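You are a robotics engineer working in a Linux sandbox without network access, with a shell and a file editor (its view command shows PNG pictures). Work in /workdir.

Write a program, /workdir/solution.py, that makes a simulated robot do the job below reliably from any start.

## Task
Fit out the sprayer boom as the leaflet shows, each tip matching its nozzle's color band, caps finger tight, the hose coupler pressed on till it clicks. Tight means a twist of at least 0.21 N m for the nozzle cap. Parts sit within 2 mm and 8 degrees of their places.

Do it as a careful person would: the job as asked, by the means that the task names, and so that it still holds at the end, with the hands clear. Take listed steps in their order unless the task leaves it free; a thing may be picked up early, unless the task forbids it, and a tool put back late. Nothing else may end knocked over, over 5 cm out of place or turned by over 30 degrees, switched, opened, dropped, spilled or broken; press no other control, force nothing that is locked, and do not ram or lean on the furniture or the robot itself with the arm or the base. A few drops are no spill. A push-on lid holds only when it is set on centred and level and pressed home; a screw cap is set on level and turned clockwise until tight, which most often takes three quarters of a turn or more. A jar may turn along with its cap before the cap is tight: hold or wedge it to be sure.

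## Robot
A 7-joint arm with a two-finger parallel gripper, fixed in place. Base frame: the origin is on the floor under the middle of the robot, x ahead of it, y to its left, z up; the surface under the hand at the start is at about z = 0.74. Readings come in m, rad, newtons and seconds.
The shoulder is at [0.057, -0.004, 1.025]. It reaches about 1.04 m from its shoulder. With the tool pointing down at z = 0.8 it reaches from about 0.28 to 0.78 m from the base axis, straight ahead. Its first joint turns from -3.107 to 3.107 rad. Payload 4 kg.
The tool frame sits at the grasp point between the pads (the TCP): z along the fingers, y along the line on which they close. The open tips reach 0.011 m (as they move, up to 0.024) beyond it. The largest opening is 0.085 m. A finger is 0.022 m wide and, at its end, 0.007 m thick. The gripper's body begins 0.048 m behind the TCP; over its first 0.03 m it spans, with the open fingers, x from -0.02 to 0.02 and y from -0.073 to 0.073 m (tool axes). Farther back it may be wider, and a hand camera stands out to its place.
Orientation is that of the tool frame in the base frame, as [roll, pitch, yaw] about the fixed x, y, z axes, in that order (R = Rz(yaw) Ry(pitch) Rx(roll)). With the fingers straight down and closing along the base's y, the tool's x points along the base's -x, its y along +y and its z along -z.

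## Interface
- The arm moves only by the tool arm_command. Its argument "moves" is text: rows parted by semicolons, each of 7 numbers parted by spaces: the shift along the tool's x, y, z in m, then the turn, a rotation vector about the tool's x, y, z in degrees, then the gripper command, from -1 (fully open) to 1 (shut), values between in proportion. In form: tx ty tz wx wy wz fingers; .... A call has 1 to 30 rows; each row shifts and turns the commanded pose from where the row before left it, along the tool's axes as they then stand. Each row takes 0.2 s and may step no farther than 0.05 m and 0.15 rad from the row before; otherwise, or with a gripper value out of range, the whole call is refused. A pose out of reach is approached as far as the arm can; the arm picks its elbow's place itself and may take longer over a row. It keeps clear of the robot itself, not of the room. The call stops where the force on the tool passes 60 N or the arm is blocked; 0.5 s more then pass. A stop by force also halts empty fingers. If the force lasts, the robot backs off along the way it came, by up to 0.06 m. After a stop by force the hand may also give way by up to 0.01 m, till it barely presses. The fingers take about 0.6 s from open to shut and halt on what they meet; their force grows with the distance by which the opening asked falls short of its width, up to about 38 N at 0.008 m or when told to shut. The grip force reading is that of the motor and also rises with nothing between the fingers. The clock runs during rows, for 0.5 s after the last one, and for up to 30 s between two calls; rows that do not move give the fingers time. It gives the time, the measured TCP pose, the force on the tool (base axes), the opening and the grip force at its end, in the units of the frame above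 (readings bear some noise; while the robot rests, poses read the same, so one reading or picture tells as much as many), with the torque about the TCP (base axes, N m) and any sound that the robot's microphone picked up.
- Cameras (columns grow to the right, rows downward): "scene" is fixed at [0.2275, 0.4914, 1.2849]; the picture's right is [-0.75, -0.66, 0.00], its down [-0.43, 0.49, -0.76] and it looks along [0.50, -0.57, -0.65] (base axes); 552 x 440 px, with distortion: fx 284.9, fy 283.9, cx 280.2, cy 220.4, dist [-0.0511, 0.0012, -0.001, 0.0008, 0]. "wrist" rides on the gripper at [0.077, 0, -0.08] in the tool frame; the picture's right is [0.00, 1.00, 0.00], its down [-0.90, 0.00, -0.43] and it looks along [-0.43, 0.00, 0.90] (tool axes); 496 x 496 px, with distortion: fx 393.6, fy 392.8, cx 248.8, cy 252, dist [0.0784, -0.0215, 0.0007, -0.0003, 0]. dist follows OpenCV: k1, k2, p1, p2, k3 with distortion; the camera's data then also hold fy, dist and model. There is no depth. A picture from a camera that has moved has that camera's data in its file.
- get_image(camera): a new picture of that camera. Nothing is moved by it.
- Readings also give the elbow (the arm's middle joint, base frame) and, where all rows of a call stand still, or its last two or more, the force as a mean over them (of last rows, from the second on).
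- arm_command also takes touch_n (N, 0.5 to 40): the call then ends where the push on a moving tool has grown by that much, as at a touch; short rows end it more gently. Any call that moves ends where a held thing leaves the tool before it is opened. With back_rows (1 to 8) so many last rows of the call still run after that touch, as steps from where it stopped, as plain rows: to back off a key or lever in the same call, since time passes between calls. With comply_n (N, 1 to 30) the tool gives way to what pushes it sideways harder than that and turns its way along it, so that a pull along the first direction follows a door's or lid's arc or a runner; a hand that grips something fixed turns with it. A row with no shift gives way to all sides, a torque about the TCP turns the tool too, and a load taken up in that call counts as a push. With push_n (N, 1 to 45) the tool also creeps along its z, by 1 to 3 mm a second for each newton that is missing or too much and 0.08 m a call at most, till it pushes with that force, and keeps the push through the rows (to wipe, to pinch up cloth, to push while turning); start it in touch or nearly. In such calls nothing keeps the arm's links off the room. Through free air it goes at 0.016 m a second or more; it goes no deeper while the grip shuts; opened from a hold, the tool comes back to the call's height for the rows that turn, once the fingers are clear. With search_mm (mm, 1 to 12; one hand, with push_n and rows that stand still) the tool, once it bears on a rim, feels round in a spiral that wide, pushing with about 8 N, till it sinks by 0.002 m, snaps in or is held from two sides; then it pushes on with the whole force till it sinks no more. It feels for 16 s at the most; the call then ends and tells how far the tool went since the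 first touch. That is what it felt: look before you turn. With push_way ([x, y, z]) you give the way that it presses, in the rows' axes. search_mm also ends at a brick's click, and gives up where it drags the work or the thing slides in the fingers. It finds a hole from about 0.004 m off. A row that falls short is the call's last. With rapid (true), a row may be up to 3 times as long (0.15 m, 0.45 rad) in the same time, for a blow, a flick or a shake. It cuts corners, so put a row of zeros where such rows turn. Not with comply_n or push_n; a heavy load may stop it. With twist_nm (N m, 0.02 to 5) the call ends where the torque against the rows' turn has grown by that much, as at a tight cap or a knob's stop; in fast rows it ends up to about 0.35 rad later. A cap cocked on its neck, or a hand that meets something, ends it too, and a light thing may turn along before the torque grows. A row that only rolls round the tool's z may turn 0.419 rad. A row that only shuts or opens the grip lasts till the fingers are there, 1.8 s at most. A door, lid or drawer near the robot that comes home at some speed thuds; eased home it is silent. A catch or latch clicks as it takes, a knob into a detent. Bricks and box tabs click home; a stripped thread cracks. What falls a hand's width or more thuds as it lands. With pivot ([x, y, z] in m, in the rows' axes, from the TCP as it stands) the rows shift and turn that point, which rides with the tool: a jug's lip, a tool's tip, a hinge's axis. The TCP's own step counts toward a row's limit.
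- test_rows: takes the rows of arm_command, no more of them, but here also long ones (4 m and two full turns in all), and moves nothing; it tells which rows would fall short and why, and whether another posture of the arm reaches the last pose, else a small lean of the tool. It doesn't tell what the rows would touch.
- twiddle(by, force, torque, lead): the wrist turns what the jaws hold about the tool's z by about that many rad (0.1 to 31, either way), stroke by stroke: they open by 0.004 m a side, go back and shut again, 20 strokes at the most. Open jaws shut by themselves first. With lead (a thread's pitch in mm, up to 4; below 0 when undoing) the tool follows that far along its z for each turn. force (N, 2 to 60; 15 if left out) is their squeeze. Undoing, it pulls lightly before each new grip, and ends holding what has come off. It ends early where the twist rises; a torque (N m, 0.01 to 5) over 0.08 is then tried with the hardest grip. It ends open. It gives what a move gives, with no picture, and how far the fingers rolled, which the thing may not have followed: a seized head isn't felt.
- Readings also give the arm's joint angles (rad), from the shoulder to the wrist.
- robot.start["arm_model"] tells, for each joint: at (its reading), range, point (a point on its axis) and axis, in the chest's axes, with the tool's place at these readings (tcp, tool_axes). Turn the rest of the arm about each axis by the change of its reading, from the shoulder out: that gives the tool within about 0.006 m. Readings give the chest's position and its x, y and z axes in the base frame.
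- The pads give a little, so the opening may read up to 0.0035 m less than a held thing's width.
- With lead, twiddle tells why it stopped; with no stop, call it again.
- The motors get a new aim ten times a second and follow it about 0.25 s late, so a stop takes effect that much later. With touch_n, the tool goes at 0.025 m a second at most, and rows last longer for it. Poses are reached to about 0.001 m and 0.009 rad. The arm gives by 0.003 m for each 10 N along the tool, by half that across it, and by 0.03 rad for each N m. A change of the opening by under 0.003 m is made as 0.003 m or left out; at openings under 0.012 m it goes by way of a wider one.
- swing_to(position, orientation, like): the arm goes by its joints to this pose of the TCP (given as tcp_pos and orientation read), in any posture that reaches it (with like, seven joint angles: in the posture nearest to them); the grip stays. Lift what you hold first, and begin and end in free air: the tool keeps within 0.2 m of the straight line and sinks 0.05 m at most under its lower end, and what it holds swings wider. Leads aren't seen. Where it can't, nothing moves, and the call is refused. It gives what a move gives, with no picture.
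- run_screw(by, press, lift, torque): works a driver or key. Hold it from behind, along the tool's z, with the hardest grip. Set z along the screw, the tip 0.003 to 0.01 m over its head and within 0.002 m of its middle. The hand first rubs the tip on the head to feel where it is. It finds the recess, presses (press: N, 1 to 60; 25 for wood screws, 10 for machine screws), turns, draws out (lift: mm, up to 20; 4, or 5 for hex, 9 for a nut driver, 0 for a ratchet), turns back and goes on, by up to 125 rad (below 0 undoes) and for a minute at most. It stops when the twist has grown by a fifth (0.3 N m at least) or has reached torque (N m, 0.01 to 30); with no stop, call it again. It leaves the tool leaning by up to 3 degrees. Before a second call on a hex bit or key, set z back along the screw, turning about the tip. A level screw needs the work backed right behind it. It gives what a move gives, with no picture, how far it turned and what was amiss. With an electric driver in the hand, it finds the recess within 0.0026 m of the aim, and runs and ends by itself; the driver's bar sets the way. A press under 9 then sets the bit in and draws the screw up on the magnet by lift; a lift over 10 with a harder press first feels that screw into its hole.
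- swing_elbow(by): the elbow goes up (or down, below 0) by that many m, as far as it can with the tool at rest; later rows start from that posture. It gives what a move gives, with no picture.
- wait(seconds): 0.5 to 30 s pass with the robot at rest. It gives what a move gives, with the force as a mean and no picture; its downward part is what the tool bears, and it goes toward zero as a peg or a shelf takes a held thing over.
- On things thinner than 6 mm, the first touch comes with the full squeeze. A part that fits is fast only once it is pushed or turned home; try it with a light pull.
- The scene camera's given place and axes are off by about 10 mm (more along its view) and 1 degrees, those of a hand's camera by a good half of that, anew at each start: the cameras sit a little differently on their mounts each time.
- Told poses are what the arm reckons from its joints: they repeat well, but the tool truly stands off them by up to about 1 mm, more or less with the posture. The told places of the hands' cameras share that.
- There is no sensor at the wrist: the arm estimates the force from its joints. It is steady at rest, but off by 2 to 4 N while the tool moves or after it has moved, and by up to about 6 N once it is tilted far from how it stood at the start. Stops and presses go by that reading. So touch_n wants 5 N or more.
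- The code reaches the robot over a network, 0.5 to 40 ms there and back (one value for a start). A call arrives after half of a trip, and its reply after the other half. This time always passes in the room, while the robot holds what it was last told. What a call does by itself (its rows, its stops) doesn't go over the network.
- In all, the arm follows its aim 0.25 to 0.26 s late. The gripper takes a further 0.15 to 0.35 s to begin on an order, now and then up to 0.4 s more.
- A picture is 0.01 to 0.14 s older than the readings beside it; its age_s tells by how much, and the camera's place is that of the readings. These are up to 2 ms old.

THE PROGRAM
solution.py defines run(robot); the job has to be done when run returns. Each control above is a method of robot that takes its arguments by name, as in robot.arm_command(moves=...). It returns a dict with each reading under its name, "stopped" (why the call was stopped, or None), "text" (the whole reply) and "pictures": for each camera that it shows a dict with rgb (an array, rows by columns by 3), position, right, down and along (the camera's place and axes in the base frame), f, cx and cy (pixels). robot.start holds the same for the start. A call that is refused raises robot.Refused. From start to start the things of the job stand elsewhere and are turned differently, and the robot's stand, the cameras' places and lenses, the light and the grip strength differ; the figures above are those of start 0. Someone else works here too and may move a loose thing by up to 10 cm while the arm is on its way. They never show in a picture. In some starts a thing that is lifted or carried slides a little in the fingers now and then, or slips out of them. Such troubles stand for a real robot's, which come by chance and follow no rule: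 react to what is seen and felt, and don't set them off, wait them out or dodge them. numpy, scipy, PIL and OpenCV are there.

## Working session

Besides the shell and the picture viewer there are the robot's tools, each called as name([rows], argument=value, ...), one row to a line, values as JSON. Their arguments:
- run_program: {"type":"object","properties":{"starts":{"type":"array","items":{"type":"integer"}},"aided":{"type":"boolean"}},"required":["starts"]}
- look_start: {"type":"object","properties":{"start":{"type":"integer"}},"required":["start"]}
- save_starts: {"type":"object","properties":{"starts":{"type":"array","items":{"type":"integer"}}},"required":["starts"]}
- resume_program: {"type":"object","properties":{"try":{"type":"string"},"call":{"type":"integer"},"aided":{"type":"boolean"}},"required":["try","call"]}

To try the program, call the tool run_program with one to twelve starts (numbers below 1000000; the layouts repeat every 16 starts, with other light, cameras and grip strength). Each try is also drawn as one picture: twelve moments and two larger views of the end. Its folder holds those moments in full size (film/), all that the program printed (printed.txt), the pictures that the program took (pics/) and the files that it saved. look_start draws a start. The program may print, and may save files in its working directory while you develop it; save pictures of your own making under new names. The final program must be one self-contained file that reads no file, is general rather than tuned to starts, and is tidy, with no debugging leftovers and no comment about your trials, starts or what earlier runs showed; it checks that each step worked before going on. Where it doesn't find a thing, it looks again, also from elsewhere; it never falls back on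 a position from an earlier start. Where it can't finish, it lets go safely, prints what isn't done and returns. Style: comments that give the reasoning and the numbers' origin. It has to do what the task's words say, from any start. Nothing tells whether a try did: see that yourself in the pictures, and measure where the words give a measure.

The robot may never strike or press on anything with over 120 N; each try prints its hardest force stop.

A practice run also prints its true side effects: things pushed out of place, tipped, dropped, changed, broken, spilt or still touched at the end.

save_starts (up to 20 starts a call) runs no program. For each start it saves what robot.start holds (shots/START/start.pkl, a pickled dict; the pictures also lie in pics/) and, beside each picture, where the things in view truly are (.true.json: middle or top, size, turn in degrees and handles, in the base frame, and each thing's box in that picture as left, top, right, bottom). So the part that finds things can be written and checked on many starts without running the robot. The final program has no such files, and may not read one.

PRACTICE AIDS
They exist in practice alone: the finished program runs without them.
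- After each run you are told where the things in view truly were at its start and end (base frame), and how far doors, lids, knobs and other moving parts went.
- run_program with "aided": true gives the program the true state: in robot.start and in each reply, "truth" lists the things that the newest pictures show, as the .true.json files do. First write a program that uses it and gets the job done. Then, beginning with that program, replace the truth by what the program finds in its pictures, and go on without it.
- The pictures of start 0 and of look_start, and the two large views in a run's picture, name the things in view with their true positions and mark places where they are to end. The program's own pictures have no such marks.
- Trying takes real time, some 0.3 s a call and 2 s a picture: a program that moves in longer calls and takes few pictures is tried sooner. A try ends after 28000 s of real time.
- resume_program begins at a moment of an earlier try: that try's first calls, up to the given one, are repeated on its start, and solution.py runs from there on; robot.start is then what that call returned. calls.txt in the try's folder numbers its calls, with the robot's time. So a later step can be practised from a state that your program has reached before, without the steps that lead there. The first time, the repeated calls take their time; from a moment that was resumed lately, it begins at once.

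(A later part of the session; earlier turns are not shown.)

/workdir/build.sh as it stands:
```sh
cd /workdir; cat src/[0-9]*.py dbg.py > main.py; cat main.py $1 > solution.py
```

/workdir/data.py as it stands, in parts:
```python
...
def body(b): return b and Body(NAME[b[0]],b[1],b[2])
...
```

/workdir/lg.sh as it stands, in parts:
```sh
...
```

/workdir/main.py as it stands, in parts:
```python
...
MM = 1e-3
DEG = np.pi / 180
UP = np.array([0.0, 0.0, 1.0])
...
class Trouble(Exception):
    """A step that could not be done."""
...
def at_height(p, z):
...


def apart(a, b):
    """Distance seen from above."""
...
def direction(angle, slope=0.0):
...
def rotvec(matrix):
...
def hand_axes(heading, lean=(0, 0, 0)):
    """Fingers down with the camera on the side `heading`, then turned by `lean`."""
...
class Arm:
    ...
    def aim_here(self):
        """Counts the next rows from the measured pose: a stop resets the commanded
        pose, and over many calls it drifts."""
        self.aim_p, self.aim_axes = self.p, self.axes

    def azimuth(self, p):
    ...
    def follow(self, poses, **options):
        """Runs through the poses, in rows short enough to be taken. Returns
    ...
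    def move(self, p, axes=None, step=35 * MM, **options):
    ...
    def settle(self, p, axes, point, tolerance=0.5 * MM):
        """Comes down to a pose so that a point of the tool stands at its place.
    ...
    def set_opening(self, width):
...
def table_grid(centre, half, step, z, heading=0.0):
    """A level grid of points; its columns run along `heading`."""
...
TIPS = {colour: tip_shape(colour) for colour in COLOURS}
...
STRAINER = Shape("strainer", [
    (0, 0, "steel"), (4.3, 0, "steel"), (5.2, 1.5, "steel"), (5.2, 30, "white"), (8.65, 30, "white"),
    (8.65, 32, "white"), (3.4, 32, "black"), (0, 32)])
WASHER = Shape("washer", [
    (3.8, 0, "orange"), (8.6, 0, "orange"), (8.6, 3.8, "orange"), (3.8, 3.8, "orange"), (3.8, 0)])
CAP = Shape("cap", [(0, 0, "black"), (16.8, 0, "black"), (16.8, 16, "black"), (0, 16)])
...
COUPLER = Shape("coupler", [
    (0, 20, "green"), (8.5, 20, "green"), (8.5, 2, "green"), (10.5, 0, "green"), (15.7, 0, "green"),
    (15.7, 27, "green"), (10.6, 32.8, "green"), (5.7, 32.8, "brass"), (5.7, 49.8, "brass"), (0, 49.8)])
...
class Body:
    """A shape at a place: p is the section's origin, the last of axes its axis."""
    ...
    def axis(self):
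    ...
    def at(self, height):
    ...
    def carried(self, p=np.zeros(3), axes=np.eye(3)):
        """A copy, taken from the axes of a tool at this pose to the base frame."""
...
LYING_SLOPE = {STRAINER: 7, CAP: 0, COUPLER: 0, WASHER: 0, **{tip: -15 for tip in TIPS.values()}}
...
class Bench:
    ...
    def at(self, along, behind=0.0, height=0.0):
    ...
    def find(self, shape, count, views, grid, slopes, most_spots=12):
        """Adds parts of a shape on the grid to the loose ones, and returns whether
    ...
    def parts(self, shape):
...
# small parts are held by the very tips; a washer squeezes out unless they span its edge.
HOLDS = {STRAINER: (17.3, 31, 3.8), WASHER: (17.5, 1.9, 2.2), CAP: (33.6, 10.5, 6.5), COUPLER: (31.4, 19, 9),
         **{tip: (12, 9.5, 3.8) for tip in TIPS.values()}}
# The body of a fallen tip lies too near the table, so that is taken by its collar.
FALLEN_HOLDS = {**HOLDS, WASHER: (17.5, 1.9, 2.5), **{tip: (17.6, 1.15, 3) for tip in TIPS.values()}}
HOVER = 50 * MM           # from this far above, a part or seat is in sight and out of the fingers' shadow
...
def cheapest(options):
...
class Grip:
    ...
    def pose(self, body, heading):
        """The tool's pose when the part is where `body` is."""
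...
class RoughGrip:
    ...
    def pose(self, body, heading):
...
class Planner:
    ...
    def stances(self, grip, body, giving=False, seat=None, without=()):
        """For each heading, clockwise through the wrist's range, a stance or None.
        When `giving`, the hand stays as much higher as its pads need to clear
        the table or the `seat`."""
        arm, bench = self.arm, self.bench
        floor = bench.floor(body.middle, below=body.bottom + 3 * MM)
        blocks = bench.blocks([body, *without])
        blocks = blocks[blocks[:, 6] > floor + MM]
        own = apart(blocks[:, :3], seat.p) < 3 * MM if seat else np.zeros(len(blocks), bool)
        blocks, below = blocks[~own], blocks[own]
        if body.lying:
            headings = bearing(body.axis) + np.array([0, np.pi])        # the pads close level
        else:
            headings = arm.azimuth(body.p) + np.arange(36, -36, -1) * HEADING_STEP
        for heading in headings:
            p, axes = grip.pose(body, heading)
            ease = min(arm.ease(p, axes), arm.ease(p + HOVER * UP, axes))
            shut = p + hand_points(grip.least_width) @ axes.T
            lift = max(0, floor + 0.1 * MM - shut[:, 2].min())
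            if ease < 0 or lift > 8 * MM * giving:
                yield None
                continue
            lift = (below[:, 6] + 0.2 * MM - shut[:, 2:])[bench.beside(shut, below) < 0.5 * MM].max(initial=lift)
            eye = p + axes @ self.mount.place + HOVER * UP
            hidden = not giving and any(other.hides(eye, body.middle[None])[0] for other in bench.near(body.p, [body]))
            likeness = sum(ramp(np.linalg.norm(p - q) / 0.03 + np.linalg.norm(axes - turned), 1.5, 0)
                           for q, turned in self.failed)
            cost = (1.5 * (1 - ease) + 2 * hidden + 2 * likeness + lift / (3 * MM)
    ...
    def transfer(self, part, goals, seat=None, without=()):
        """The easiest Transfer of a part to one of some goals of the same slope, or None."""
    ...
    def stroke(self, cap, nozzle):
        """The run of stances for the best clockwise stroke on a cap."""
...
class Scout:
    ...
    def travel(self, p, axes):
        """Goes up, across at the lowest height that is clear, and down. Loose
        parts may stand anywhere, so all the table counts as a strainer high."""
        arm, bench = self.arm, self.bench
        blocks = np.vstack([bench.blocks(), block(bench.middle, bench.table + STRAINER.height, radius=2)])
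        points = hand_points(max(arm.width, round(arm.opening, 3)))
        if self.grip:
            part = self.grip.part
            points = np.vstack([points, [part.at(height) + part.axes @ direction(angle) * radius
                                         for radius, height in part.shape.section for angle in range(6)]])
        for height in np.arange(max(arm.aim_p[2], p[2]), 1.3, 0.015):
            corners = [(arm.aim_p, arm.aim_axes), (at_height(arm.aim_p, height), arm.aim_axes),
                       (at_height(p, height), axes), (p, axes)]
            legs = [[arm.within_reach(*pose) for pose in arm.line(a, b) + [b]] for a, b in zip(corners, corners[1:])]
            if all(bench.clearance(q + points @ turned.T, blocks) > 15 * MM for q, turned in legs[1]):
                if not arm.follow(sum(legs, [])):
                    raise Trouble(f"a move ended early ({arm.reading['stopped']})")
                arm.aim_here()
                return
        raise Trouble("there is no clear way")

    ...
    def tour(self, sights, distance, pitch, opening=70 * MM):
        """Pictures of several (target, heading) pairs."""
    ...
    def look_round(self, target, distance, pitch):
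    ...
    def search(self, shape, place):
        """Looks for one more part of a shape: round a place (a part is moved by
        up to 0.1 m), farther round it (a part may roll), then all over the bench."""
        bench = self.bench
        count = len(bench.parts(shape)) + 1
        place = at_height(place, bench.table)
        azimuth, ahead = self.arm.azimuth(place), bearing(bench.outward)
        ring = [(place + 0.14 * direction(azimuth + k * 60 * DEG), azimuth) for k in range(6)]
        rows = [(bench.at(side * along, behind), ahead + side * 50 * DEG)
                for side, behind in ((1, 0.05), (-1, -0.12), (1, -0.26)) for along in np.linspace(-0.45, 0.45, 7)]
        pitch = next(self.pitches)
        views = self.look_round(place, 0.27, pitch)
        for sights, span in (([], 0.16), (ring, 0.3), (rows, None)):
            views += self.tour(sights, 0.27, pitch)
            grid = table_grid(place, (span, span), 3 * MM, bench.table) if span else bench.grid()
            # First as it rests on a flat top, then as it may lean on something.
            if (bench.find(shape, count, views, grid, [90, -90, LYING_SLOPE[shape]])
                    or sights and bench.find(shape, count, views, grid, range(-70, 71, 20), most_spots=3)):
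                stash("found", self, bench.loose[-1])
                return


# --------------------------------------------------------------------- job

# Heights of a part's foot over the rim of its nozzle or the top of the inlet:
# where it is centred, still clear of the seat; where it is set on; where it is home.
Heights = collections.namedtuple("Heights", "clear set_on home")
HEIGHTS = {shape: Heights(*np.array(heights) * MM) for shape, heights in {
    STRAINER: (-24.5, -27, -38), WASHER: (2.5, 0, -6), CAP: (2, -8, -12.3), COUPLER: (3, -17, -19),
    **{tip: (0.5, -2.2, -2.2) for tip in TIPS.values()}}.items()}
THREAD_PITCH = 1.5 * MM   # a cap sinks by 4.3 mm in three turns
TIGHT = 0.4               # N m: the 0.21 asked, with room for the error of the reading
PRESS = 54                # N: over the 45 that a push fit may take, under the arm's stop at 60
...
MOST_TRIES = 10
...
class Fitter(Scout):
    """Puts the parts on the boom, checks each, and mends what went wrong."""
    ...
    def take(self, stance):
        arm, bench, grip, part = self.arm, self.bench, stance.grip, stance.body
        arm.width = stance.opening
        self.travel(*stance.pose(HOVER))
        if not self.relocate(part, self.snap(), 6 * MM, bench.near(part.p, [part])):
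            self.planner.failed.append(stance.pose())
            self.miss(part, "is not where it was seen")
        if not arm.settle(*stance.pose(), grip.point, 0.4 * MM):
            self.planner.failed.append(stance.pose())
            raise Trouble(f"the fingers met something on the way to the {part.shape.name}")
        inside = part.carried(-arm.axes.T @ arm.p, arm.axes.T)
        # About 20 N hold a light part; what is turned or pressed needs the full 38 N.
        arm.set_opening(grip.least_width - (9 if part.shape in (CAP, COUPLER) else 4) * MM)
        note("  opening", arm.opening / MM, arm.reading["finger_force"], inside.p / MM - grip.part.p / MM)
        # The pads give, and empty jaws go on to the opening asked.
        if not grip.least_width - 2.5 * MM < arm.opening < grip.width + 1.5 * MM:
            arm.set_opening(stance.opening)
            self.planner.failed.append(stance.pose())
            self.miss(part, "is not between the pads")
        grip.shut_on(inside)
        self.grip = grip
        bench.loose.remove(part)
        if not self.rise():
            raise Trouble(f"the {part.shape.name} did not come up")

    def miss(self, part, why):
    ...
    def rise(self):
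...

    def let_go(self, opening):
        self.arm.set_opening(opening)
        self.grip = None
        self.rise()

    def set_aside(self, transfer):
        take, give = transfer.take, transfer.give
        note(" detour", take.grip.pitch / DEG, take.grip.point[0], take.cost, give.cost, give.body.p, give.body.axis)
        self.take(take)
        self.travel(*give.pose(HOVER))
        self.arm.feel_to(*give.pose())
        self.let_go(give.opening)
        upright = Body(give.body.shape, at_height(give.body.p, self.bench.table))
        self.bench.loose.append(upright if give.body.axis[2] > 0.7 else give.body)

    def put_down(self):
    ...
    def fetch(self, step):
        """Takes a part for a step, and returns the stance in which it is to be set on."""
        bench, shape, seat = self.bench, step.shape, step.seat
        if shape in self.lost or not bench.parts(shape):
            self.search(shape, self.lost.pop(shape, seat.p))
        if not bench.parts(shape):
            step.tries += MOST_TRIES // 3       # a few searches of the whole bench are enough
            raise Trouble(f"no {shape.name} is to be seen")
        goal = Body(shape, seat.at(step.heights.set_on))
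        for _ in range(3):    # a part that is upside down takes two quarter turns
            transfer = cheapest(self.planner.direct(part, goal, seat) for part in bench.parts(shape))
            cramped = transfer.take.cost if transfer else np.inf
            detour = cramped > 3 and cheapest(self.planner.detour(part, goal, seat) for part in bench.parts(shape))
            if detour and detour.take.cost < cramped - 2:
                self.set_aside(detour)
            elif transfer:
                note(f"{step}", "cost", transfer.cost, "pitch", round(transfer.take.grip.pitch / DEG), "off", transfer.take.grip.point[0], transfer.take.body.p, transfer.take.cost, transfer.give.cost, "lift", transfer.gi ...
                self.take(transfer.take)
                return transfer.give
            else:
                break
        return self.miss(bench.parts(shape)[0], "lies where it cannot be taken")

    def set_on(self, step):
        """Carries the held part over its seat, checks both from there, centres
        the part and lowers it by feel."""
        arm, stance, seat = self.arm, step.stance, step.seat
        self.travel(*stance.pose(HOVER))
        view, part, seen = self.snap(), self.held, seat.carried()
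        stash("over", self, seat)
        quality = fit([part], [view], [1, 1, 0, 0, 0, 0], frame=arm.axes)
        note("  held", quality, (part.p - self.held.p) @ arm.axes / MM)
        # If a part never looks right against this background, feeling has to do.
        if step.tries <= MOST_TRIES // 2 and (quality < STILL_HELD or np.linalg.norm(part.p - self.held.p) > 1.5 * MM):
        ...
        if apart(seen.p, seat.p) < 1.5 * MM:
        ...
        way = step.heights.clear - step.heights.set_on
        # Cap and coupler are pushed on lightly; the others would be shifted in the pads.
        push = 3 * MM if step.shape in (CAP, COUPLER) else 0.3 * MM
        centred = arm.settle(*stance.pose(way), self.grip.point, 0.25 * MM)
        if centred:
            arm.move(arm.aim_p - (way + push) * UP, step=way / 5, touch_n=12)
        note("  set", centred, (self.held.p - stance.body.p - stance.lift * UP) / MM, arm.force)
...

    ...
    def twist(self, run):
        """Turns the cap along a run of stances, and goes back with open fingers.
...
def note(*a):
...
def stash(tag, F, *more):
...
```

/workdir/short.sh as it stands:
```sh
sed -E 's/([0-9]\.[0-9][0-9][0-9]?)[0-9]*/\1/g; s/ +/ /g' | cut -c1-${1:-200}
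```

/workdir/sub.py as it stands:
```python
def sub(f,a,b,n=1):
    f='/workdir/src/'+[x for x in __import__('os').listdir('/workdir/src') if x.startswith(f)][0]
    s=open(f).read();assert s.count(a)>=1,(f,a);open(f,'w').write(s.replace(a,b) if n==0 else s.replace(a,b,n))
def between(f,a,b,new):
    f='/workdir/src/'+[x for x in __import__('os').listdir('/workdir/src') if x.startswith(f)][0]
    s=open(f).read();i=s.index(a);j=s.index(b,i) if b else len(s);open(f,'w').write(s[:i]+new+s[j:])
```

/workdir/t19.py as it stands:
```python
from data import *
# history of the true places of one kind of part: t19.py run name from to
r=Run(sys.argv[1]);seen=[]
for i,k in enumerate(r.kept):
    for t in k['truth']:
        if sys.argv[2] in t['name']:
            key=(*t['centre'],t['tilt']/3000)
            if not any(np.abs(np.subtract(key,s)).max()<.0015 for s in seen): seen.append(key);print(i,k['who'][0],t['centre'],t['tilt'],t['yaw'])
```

```bash
cd /workdir; grep -h "^W .*ASKEW" runs/039*/log.txt | sh short.sh; grep -h TROUBLE runs/039*/log.txt | sort | uniq -c; sed -n 92,108p src_old1/70_job.py | cut -c1-170; grep -n -A28 "def set_on\|def lower\|def drop_in" src_old1/70_job.py | cut -c1-170 | head -50
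```

```text
W H ASKEW blue -5 [([1, 1, 3], 0, 135.0), ([1, 0, -4], 17, 134.0)] 1.800
W H ASKEW blue -5 [([-1, -1, 3], 2, 129.0), ([-2, -7, 0], 0, 175.0)] 0.100
      2 TROUBLE the strainer is not where it was seen
      1 TROUBLE the strainer lies where it cannot be taken
        pad_views = views[7::2] + close[::3]
        seek_pads(self.mount, pad_views)
        q = fit([], pad_views, [0] * 6, reaches=(5, 3, 2, 1.5), mount=self.mount)
        note("pads", q)
        note("boom", bench.find_boom(close), bench.middle, self.mount.place)
        note("leaflet", bench.find_leaflet(views))
        for shape, count in STOCK.items():
            bench.find(shape, count, views + close, bench.grid(), shape is COUPLER)
            if shape is WASHER:
                bench.find_rack(views)
        stash("survey", self)

    # ---- taking and letting go

    @property
    def held(self):
        return self.grip.part.carried(self.arm.p, self.arm.axes)
167:    def drop_in(self, seat, stance):
168-        free = self.arm.settle(*stance.pose(self.grip), self.grip.point, 0.25 * MM)
169-        note("  drop", free, (self.held.p - stance.body.p) / MM)
170-        self.snap()
171-        stash("down", self, seat)
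172-        self.let_go(stance)
173-
174-    def screw_on(self, nozzle, stance):
175-        arm, cap = self.arm, stance.body
176-        arm.settle(*stance.pose(self.grip, 10 * MM), self.grip.point, 0.3 * MM)
177-        arm.feel_to(arm.aim_p - 13 * MM * UP)
178-        note("  cap set", (self.held.p - cap.p) / MM, arm.force)
179-        if self.held.p[2] > cap.p[2] + 2.5 * MM:
180-            raise Trouble("the cap does not go over the thread")
181-        self.let_go(stance)
182-        self.rise()
183-        grip, run = self.planner.stroke(cap, nozzle)
184-        note("  stroke", grip.pitch / DEG, len(run))
185-        opening = arm.width = min(stance.opening for stance in run)
186-        self.travel(*run[0].pose(grip, HOVER))
187-        if not arm.settle(*run[0].pose(grip), grip.point):
188-            raise Trouble("the pads do not go round the cap")
189-        turns, stops = 0.0, 0
190-        while turns < 5:
191-            arm.set_opening(grip.width - 12 * MM)
192-            sinks = MM + np.arange(len(run)) * HEADING_STEP / (2 * np.pi) * THREAD_PITCH
193-            start = arm.roll(cap.p, heading_and_lean(arm.axes)[0])
194-            arm.follow([stance.pose(grip, -sink) for stance, sink in zip(run, sinks)], twist_nm=0.4)
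195-            stops = stops + 1 if "torque" in (arm.reading["stopped"] or "") else 0
```

```bash
cd /workdir; for n in 021_start5 022_start5 023_start0 024_start5 025_start5; do echo == $n; cat runs/$n/log.txt | sh short.sh 200 | head -8; done; tail -22 runs/025_start5/solution.py | cut -c1-200; grep -l "cannot be taken" runs/039*/log.txt
```

```text
== 021_start5
held 0.017 [0.688 0.240 0.852] ([0.691, 0.241, 0.831], 2)
29.500 0.029 [0.688 0.240 0.852] ([0.591, 0.264, 0.76], 0)
up 0.029 [0.688 0.239 0.901] ([0.591, 0.264, 0.76], 0)
== 022_start5
held 0.017 [0.688 0.240 0.852] ([0.691, 0.241, 0.831], 2)
16.600 0.017 [0.688 0.240 0.852] ([0.682, 0.238, 0.831], 15)
19.700 0.019 [0.688 0.240 0.852] ([0.682, 0.238, 0.83], 0)
22.800 0.023 [0.688 0.240 0.852] ([0.682, 0.238, 0.83], 0)
29.500 0.029 [0.688 0.240 0.852] ([0.682, 0.238, 0.83], 0)
up 0.029 [0.688 0.239 0.902] ([0.682, 0.238, 0.83], 0)
== 023_start0
 settle 1 [-0.223 -0.293 0.619 ]
0 4.000 12 17.200 14.800 261 2 [-0. 1. 4.] -2
 settle 2 [-0.226 0.113 0.028]
4 9.000 12 13.200 20.300 254 0 [0. 0. 3.] 1
 settle 1 [ 0.08 -0.196 0.423]
4 4.000 3 15.200 6.200 251 0 [0. 0. 3.] 2
 settle 1 [ 0.478 -0.332 -0.276]
4 4.000 12 15.200 7.000 268 0 [0. 0. 3.] -1
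== 024_start5
held 0.017 [0.687 0.239 0.892] ([0.69, 0.24, 0.871], 2)
16.600 0.016 [0.687 0.239 0.892] ([0.565, 0.175, 0.769], 0)
19.700 0.019 [0.687 0.239 0.892] ([0.565, 0.175, 0.769], 0)
up 0.019 [0.687 0.239 0.941] ([0.565, 0.175, 0.769], 0)
== 025_start5
held 0.017 [0.565 0.212 0.840] ([0.567, 0.214, 0.82], 2)
16.600 0.016 [0.565 0.212 0.840] ([0.567, 0.215, 0.769], 0)
19.700 0.019 [0.565 0.212 0.840] ([0.567, 0.215, 0.769], 0)
up 0.019 [0.565 0.212 0.890] ([0.567, 0.215, 0.769], 0)
                     q=F.arm.reading['joint angles'], who=[f.function for f in inspect.stack(0)[2:6]], **state(F)))
    dump()
def stash(tag, F, *more):
    STASH.append(dict(tag=tag, n=len(KEPT), more=[plain(m) if isinstance(m, Body) else m for m in more], **state(F))); dump()
def print(*a, file=None):
    import builtins
    if file or not LIVE: builtins.print(*a, file=file)
    else: note("PRINT", *a)

MODEL=b'\x80\x04\x95b\x03\x00\x00\x00\x00\x00\x00}\x94(\x8c\x02at\x94]\x94(G\xbf\xe6m\xef\xc7\xa3\x98 G?\xe4:\xa7\x9b\xba\xdc\nG\xbf\xf8\xfe=\x1c\xc1\x00\xe7G?\xf6\xfe\\\x91\xd1N<G?\xe4[\x810\x16HAG?\
RISE=0;STEPS=[16.6,19.7]

def run(robot):
    robot.start.setdefault("arm_model",pickle.loads(MODEL))
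    arm=Arm(robot);arm.width=.0135
    def see(tag):
        T=[t for t in robot.get_image(camera='wrist')['truth'] if t['name']=='sealing washer']
        t=min(T,key=lambda t:np.linalg.norm(t['centre']-arm.p),default=None);note(tag,arm.opening,arm.p,t and (t['centre'],t['tilt']))
    arm.move(arm.p+RISE*UP);see('held')
    for w in STEPS:
        arm.set_opening(w*MM);see(w)
    arm.move(arm.p+.05*UP,step=.015);see('up')
runs/039_start177/log.txt
```

```bash
cd /workdir; python t19.py 039_start177 strainer | head -5; grep -v "find .* 0\.[0-4][0-9][0-9] \|^PRINT" runs/039_start177/log.txt | grep "strainer\|TROUB" | sh short.sh 170 | head -20; grep -h "^the strainer" runs/039*/log.txt | grep "0.22[0-9]* -0.67" | sh short.sh 170 | head -4
```

```text
1 look [0.224, -0.672, 0.764] 0 -135.0
3 look [0.333, -0.627, 0.756] 0 90.0
6 look [0.495, -0.494, 0.756] 0 14.0
21 take [0.391, -0.624, 0.747] 84 93.0
23 set_on [0.441, -0.691, 0.87] 1 2.0
find strainer [ 0.334 -0.627 0.771] 0.835 [0. 0. 1.]
find strainer [ 0.223 -0.672 0.779] 0.900 [0. 0. 1.]
find strainer [ 0.496 -0.495 0.771] 0.784 [0. 0. 1.]
the strainer on the red nozzle cost 2.637 pitch -25 off -0.005 [ 0.333 -0.627 0.739] 0.000 0.727 lift 2.180
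 relocate 21 strainer 0.000 [ 5.618 -6.135 0. ]
TROUBLE the strainer is not where it was seen
the strainer on the red nozzle cost 2.637 pitch -25 off -0.005 [ 0.495 -0.494 0.739] 0.000 0.727 lift 2.180
 relocate 22 strainer 0.950 [-0.205 -0.009 0. ]
the strainer on the yellow nozzle cost 6.911 pitch -5 off 0.009 [ 0.224 -0.672 0.747] 3.983 1.024 lift 0.796
 relocate 26 strainer 0.885 [-0.290 0.496 0. ]
find strainer [ 0.128 -0.822 0.763] 0.586 [-0.051 -0.998 0.037]
TROUBLE the strainer lies where it cannot be taken
the strainer on the yellow nozzle cost 6.911 pitch -5 off 0.009 [ 0.224 -0.672 0.747] 3.983 1.024 lift 0.796
the strainer on the blue nozzle cost 6.116 pitch -5 off 0.009 [ 0.223 -0.672 0.747] 3.946 0.265 lift 0.796
the strainer on the blue nozzle cost 5.828 pitch -5 off 0.009 [ 0.223 -0.672 0.747] 3.659 0.265 lift 0.796
```

```bash
cd /workdir && python - <<'E'
from sub import *
# release and floor
sub('60','WASHER: (17.5, 1.9, 2.2)','WASHER: (17.5, 1.9, 2.5)')
sub('60','FALLEN_HOLDS = {**HOLDS, WASHER: (17.5, 1.9, 2.5), **','FALLEN_HOLDS = {**HOLDS, **')
sub('60','lift > 8 * MM * giving:','lift > (8 if giving else 1) * MM:')
sub('60','''        When `giving`, the hand stays as much higher as its pads need to clear
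        the table or the `seat`."""''','''        The hand stays as much higher as its pads need to clear the table or the
        `seat`; only when `giving` may that be more than a trifle."""''')
sub('70','''        inside = part.carried(''','''        if stance.lift:       # to get round a thin part, the pads have to rest on the top
            arm.move(arm.aim_p - (stance.lift + 0.5 * MM) * UP)
        inside = part.carried(''')
sub('70','''    def let_go(self, opening):
        self.arm.set_opening(opening)
''','''    def let_go(self, opening):
        """Eases the grip before it opens, since squeezed rubber springs back."""
        for width in [*(self.arm.opening + np.array([-0.7, 2.5]) * MM if self.grip else ()), opening]:
            self.arm.set_opening(width)
''')
between('70','# Heights of a part\'s foot','THREAD_PITCH =','''# Heights of a part's foot over the rim of its nozzle or the top of the inlet:
# where it is centred, still clear of the seat; where it is set on; where it is
# home. Cap and coupler are then pushed on lightly; a washer is left to drop in.
Heights = collections.namedtuple("Heights", "clear set_on home push")
HEIGHTS = {shape: Heights(*np.array(heights) * MM) for shape, heights in {
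    STRAINER: (-24.5, -27, -38, 0.3), WASHER: (2.5, 0, -6, -0.6), CAP: (2, -8, -12.3, 3), COUPLER: (3, -17, -19, 3),
    **{tip: (0.5, -2.2, -2.2, 0.3) for tip in TIPS.values()}}.items()}
''')
sub('70','''        # Cap and coupler are pushed on lightly; the others would be shifted in the pads.
        push = 3 * MM if step.shape in (CAP, COUPLER) else 0.3 * MM
''','')
sub('70','(way + push) * UP','(way + step.heights.push) * UP')
# second look
between('65','''        for sights, span in (([], 0.16)''',None,'''        for sights, span in (([], 0.16), (ring, 0.3), (rows, None)):
            views += self.tour(sights, 0.27, pitch)
            grid = table_grid(place, (span, span), 3 * MM, bench.table) if span else bench.grid()
            if self.spot(shape, views, grid, leaning=bool(sights)):
                # Close pictures tell a part from a look-alike, and show where it has come to rest.
                middle = bench.loose.pop().middle
                close = self.look_round(middle, 0.2, 0)
                if self.spot(shape, close, table_grid(middle, (0.05, 0.05), 3 * MM, bench.table), leaning=True):
                    stash("found", self, bench.loose[-1])
                    return
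                views += close

    def spot(self, shape, views, grid, leaning):
        """Finds one more part as it rests on a flat top, or else `leaning` on something."""
        bench, count = self.bench, len(self.bench.parts(shape)) + 1
        return (bench.find(shape, count, views, grid, [90, -90, LYING_SLOPE[shape]])
                or leaning and bench.find(shape, count, views, grid, range(-70, 71, 20), most_spots=3))
''')
sub('65','''        count = len(bench.parts(shape)) + 1
        place =''','''        place =''')
sub('70','''        upright = Body(give.body.shape, at_height(give.body.p, self.bench.table))
        self.bench.loose.append(upright if give.body.axis[2] > 0.7 else give.body)
''','''        if give.body.lying:   # it may have rolled or tipped over
            self.search(give.body.shape, give.body.middle)
        else:
            self.bench.loose.append(give.body)
''')
between('70','''        if not bench.parts(shape):
            step.tries''','''            transfer = cheapest(self.planner.direct''','''        goal = Body(shape, seat.at(step.heights.set_on))
        for detours in itertools.count():
            if not bench.parts(shape):
                step.tries += MOST_TRIES // 3       # a few searches of the whole bench are enough
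                raise Trouble(f"no {shape.name} is to be seen")
''')
between('70','''            detour = cramped > 3 and''','''    def set_on''','''            # A part that is upside down takes two quarter turns, and one more move if it is cramped.
            detour = cramped > 3 and detours < 3 and cheapest(
                self.planner.detour(part, goal, seat) for part in bench.parts(shape))
            if detour and detour.take.cost < cramped - 2:
                self.set_aside(detour)
            elif transfer:
                note(f"{step}", "cost", transfer.cost, "pitch", round(transfer.take.grip.pitch / DEG), "off", transfer.take.grip.point[0], transfer.take.body.p, transfer.take.cost, transfer.give.cost, "lift", transfer.give.lift / MM)
                self.take(transfer.take)
                return transfer.give
            else:
                self.miss(bench.parts(shape)[0], "lies where it cannot be taken")

''')
sub('65','''                arm.aim_here()
                return''','''                if not arm.on_aim():
                    arm.aim_here()
                return''')
sub('20','''        """Counts the next rows from the measured pose: a stop resets the commanded
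        pose, and over many calls it drifts."""
        self.aim_p, self.aim_axes = self.p, self.axes
''','''        """Counts the next rows from the measured pose, as the robot does after a stop."""
        self.aim_p, self.aim_axes = self.p, self.axes

    def on_aim(self):
        """Whether the tool is where it was sent, to little over the stated 1 mm and 0.009 rad."""
        return np.linalg.norm(self.p - self.aim_p) < 1.5 * MM and np.linalg.norm(rotvec(self.axes.T @ self.aim_axes)) < 0.012
''')
E
cat > exp_cap.py <<'E'

def tighten(self, step):
    arm = self.arm
    run = self.planner.stroke(step.stance.body.carried(), step.seat); cap = run[0].body
    opening = arm.width = min(stance.opening for stance in run)
    self.travel(*run[0].pose(HOVER)); arm.settle(*run[0].pose(), run[0].grip.point)
    turns = 0
    while turns < 2.65:
        turns += self.twist(run[:max(3, int((2.72 - turns) * 72) + 1)])[0]
    def yaw():
        t = [t for t in self.robot.get_image(camera="wrist")["truth"] if t["name"] == "nozzle cap" and apart(np.array(t["centre"]), cap.p) < .01]
        return t[0]["yaw"]
    y = yaw(); total = 0; still = 0; note("CAP turns", turns, "pitch", run[0].grip.pitch / DEG)
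    while still < 8 and total < 500:
        arm.set_opening(run[0].grip.width - 12 * MM); still = min(still, 3)
        for k, stance in enumerate(run):
            arm.follow([stance.pose(-MM)]); y1 = yaw(); d = (y - y1 + 180) % 360 - 180; y = y1; total += d; still = still + 1 if d < 1.5 else 0
            m = (np.array(arm.reading["moment"]) + np.cross(arm.p - cap.p, arm.force))[2]
            note("CAP", f"{total:.0f}:{m:.2f}" + (arm.reading.get("heard") or ""))
            if still >= 8: break
        arm.set_opening(opening); arm.follow([s.pose() for s in run[k::-1]]); note("CAP |")
    self.rise(); self.steps = []
    self.travel(at_height(arm.shoulder + 0.4 * direction(arm.azimuth(arm.p)), 1.1), hand_axes(arm.azimuth(arm.p)))
Fitter.tighten = tighten
E
sh build.sh exp_cap.py; python -c "import solution"
```

```text
(no output)
```

run_program(starts=[17,19,25,29], aided=true)

```text
start 17: the program ran to its end; ended at 528 s after 315 calls; force stops 0; side effects: none; picture: runs/040_start17/film.png
truly, at the start (base frame, m): nozzle strainer middle [0.495, -0.494, 0.756], turned 14.0 degrees; nozzle cap middle [0.4, -0.48, 0.748], turned 161.0 degrees; nozzle cap middle [0.01, -0.566, 0.748], turned -151.0 degrees; nozzle cap middle [0.148, -0.5, 0.748], turned -55.0 degrees; hose coupler middle [0.239, -0.611, 0.755], turned 27.0 degrees
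truly, at the end (base frame, m): nozzle cap middle [0.44, -0.69, 0.824], turned 73.0 degrees; nozzle cap middle [0.01, -0.566, 0.748], turned -151.0 degrees; nozzle cap middle [0.083, -0.443, 0.748], turned -55.0 degrees; hose coupler middle [0.239, -0.611, 0.755], turned 27.0 degrees

start 19: the program ran to its end; ended at 460 s after 295 calls; force stops 0; side effects: none; picture: runs/040_start19/film.png
truly, at the start (base frame, m): nozzle strainer middle [0.719, 0.443, 0.756], turned 19.0 degrees; red spray tip middle [0.634, 0.133, 0.748], turned -163.0 degrees; nozzle strainer middle [0.626, 0.2, 0.756], turned 107.0 degrees; yellow spray tip middle [0.517, 0.254, 0.748], turned 151.0 degrees; nozzle strainer middle [0.543, 0.419, 0.756], turned 114.0 degrees; blue spray tip middle [0.537, 0.012, 0.748], turned -98.0 degrees; nozzle cap middle [0.581, 0.066, 0.748], turned 178.0 degrees; nozzle cap middle [0.554, -0.097, 0.748], turned -163.0 degrees; nozzle cap middle [0.579, 0.13, 0.748], turned -128.0 degrees; hose coupler middle [0.65, -0.162, 0.755], turned 173.0 degrees
truly, at the end (base frame, m): nozzle strainer middle [0.719, 0.443, 0.756], turned 19.0 degrees; yellow spray tip middle [0.517, 0.254, 0.748], turned 151.0 degrees; nozzle strainer middle [0.543, 0.419, 0.756], turned 114.0 degrees; blue spray tip middle [0.537, 0.012, 0.748], turned -98.0 degrees; nozzle cap middle [0.581, 0.066, 0.748], turned 178.0 degrees; nozzle cap middle [0.74, 0.34, 0.824], turned 144.0 degrees; nozzle cap middle [0.579, 0.13, 0.748], turned -128.0 degrees; hose coupler middle [0.65, -0.162, 0.755], turned 173.0 degrees

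start 25: the program ran to its end; ended at 415 s after 250 calls; force stops 0; side effects: none; picture: runs/040_start25/film.png
truly, at the start (base frame, m): nozzle strainer middle [0.523, 0.491, 0.756], turned 141.0 degrees; sealing washer middle [0.464, 0.361, 0.769], turned -89.0 degrees; red spray tip middle [0.362, 0.079, 0.748], turned -131.0 degrees; nozzle strainer middle [0.489, 0.137, 0.756], turned -76.0 degrees; sealing washer middle [0.465, 0.321, 0.769], turned -89.0 degrees; yellow spray tip middle [0.525, 0.353, 0.748], turned 170.0 degrees; nozzle strainer middle [0.388, 0.451, 0.756], turned 52.0 degrees; sealing washer middle [0.465, 0.281, 0.769], turned -89.0 degrees; blue spray tip middle [0.659, 0.232, 0.748], turned -44.0 degrees; nozzle cap middle [0.448, 0.089, 0.748], turned -68.0 degrees; nozzle cap middle [0.458, 0.001, 0.748], turned -31.0 degrees; nozzle cap middle [0.379, 0.002, 0.748], turned 90.0 degrees; hose coupler middle [0.356, 0.317, 0.755], turned -95.0 degrees; nozzle rack middle [0.464, 0.381, 0.756], turned -89.0 degrees
truly, at the end (base frame, m): nozzle strainer middle [0.523, 0.491, 0.756], turned 141.0 degrees; red spray tip middle [0.59, 0.39, 0.834], turned -125.0 degrees; sealing washer middle [0.465, 0.321, 0.769], turned -89.0 degrees; yellow spray tip middle [0.525, 0.353, 0.748], turned 170.0 degrees; nozzle strainer middle [0.388, 0.451, 0.756], turned 52.0 degrees; sealing washer middle [0.465, 0.281, 0.769], turned -89.0 degrees; blue spray tip middle [0.659, 0.232, 0.748], turned -44.0 degrees; nozzle cap middle [0.59, 0.39, 0.824], turned -104.0 degrees; nozzle cap middle [0.458, 0.001, 0.748], turned -31.0 degrees; nozzle cap middle [0.379, 0.002, 0.748], turned 90.0 degrees; hose coupler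 middle [0.356, 0.317, 0.755], turned -95.0 degrees; nozzle rack middle [0.464, 0.381, 0.756], turned -89.0 degrees

start 29: the program ran to its end; ended at 436 s after 288 calls; force stops 0; side effects: none; picture: runs/040_start29/film.png
truly, at the start (base frame, m): nozzle strainer middle [0.446, 0.415, 0.756], turned 168.0 degrees; sealing washer middle [0.57, 0.25, 0.769], turned -90.0 degrees; red spray tip middle [0.576, 0.116, 0.748], turned -145.0 degrees; nozzle strainer middle [0.768, 0.157, 0.756], turned -27.0 degrees; sealing washer middle [0.57, 0.21, 0.769], turned -90.0 degrees; yellow spray tip middle [0.465, 0.191, 0.748], turned -83.0 degrees; nozzle strainer middle [0.666, 0.421, 0.756], turned -131.0 degrees; sealing washer middle [0.57, 0.17, 0.769], turned -90.0 degrees; blue spray tip middle [0.594, 0.024, 0.748], turned 32.0 degrees; nozzle cap middle [0.634, 0.214, 0.748], turned -163.0 degrees; nozzle cap middle [0.605, -0.03, 0.748], turned -164.0 degrees; nozzle cap middle [0.533, -0.035, 0.748], turned -172.0 degrees; hose coupler middle [0.624, -0.173, 0.755], turned -94.0 degrees
truly, at the end (base frame, m): nozzle strainer middle [0.446, 0.415, 0.756], turned 168.0 degrees; red spray tip middle [0.69, 0.29, 0.834], turned 137.0 degrees; nozzle strainer middle [0.768, 0.157, 0.756], turned -27.0 degrees; sealing washer middle [0.57, 0.21, 0.769], turned -90.0 degrees; yellow spray tip middle [0.465, 0.191, 0.748], turned -83.0 degrees; sealing washer middle [0.57, 0.17, 0.769], turned -90.0 degrees; blue spray tip middle [0.594, 0.024, 0.748], turned 32.0 degrees; nozzle cap middle [0.634, 0.214, 0.748], turned -163.0 degrees; nozzle cap middle [0.605, -0.03, 0.748], turned -164.0 degrees; nozzle cap middle [0.69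, 0.29, 0.824], turned 121.0 degrees; hose coupler middle [0.624, -0.173, 0.755], turned -94.0 degrees; nozzle rack middle [0.57, 0.27, 0.756], turned -90.0 degrees
```

```bash
cd /workdir && sh lg.sh $(ls runs | grep ^040); for d in runs/040_*; do grep "^CAP" $d/log.txt | cut -c5- | tr '\n' ' ' | sed 's/0\././g'; echo; done
```

```text
== 040_start17
str>r-25 was>r-25 tip>r-25 cap>r-20 !pads cap>r-20 DONE 

== 040_start19
str>r-20 was>r-15 tip>r-15 cap>r-20 DONE 

== 040_start25
str>r0 was>r0 tip>r0 cap>r0 DONE 

== 040_start29
str>r-10 was>r-5 tip>r-5 cap>r-5 DONE 

turns 2.718 pitch -28.000 0:.19 5:.22 10:.09 15:.03 19:-.02 24:.00 29:.16 35:.12 39:.14 44:.12 49:.08 54:.15 59:.02 64:.07 68:.10 73:.12 78:.00 83:.09 88:.12 93:.12 98:.13 | 98:.16 103:.19 108:.23 113:.19 118:.15 123:.30 128:.38 133:.34 138:.26 143:.26 145:.34 146:.42 147:.33 147:.25 149:.31 153:.44 157:.45 161:.45 164:.45 167:.69 169:.47 | 170:-.05 174:.40 179:.52 182:.54 186:.61 188:.76 189:.74 189:.52 189:.35 189:.14 189:.42 189:.98 189:.72 189:.55 | 
turns 2.664 pitch -28.000 0:.08 5:.09 10:.03 15:-.03 20:.13 25:.07 30:.13 36:.12 40:.11 46:.03 51:-.06 56:-.11 61:-.08 66:-.12 71:-.12 76:-.09 81:-.13 85:-.01 90:-.10 95:-.04 100:.10 105:.19 110:.09 115:.05 120:-.02 | 120:-.04 125:.10 130:.17 135:.18 140:.13 145:.11 150:.00 155:.01 160:-.03 165:.02 170:.08 175:.07 180:.07 185:.14 188:-.05 191:.19 192:-.02 192:.09 192:.00 194:.35 196:.39 198:.44 199:.21 199:.27 199:.15 | 199:.04 203:.13 206:.13 206:.13 207:.71 208:.61 208:.62 208:.43 208:.09 208:.02 208:.43 | 
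turns 2.708 pitch -.000 0:.10 5:.07 10:.03 16:-.02 20:.05 25:.02 30:-.07 36:.00 40:.07 45:.04 50:-.06 55:-.04 60:.06 65:-.01 71:.05 76:-.04 81:-.01 86:-.05 91:-.12 96:.04 101:-.09 106:-.09 111:-.00 116:.12 121:-.10 126:.03 131:-.00 136:-.10 141:.06 146:.06 151:.08 156:.33 161:.15 164:.55 165:.51 165:.53 165:.30 165:.23 165:.49 166:.65 167:.69 167:.51 | 
turns 2.706 pitch -1.000 0:-.08 5:.16 10:.15 15:.20 20:.16 25:.00 30:.14 35:.14 40:-.11 45:-.12 50:-.05 55:-.05 60:-.04 65:.01 70:.16 75:.01 79:.05 84:.08 90:.18 95:-.06 100:.11 105:.11 110:.15 115:.17 120:.27 124:.08 129:.02 134:.13 139:.11 142:.07 143:.25 143:.22 145:.43 149:.42 152:.55 | 152:.16 157:.23 162:.21 167:.11 172:.16 177:.17 181:.17 186:.41 189:.43 193:.46 194:.36 195:.27 196:.39 199:.62 201:.63 201:.36 201:.51 201:.32 201:.27 201:.59 201:.79 201:.57 201:.40 | 
```

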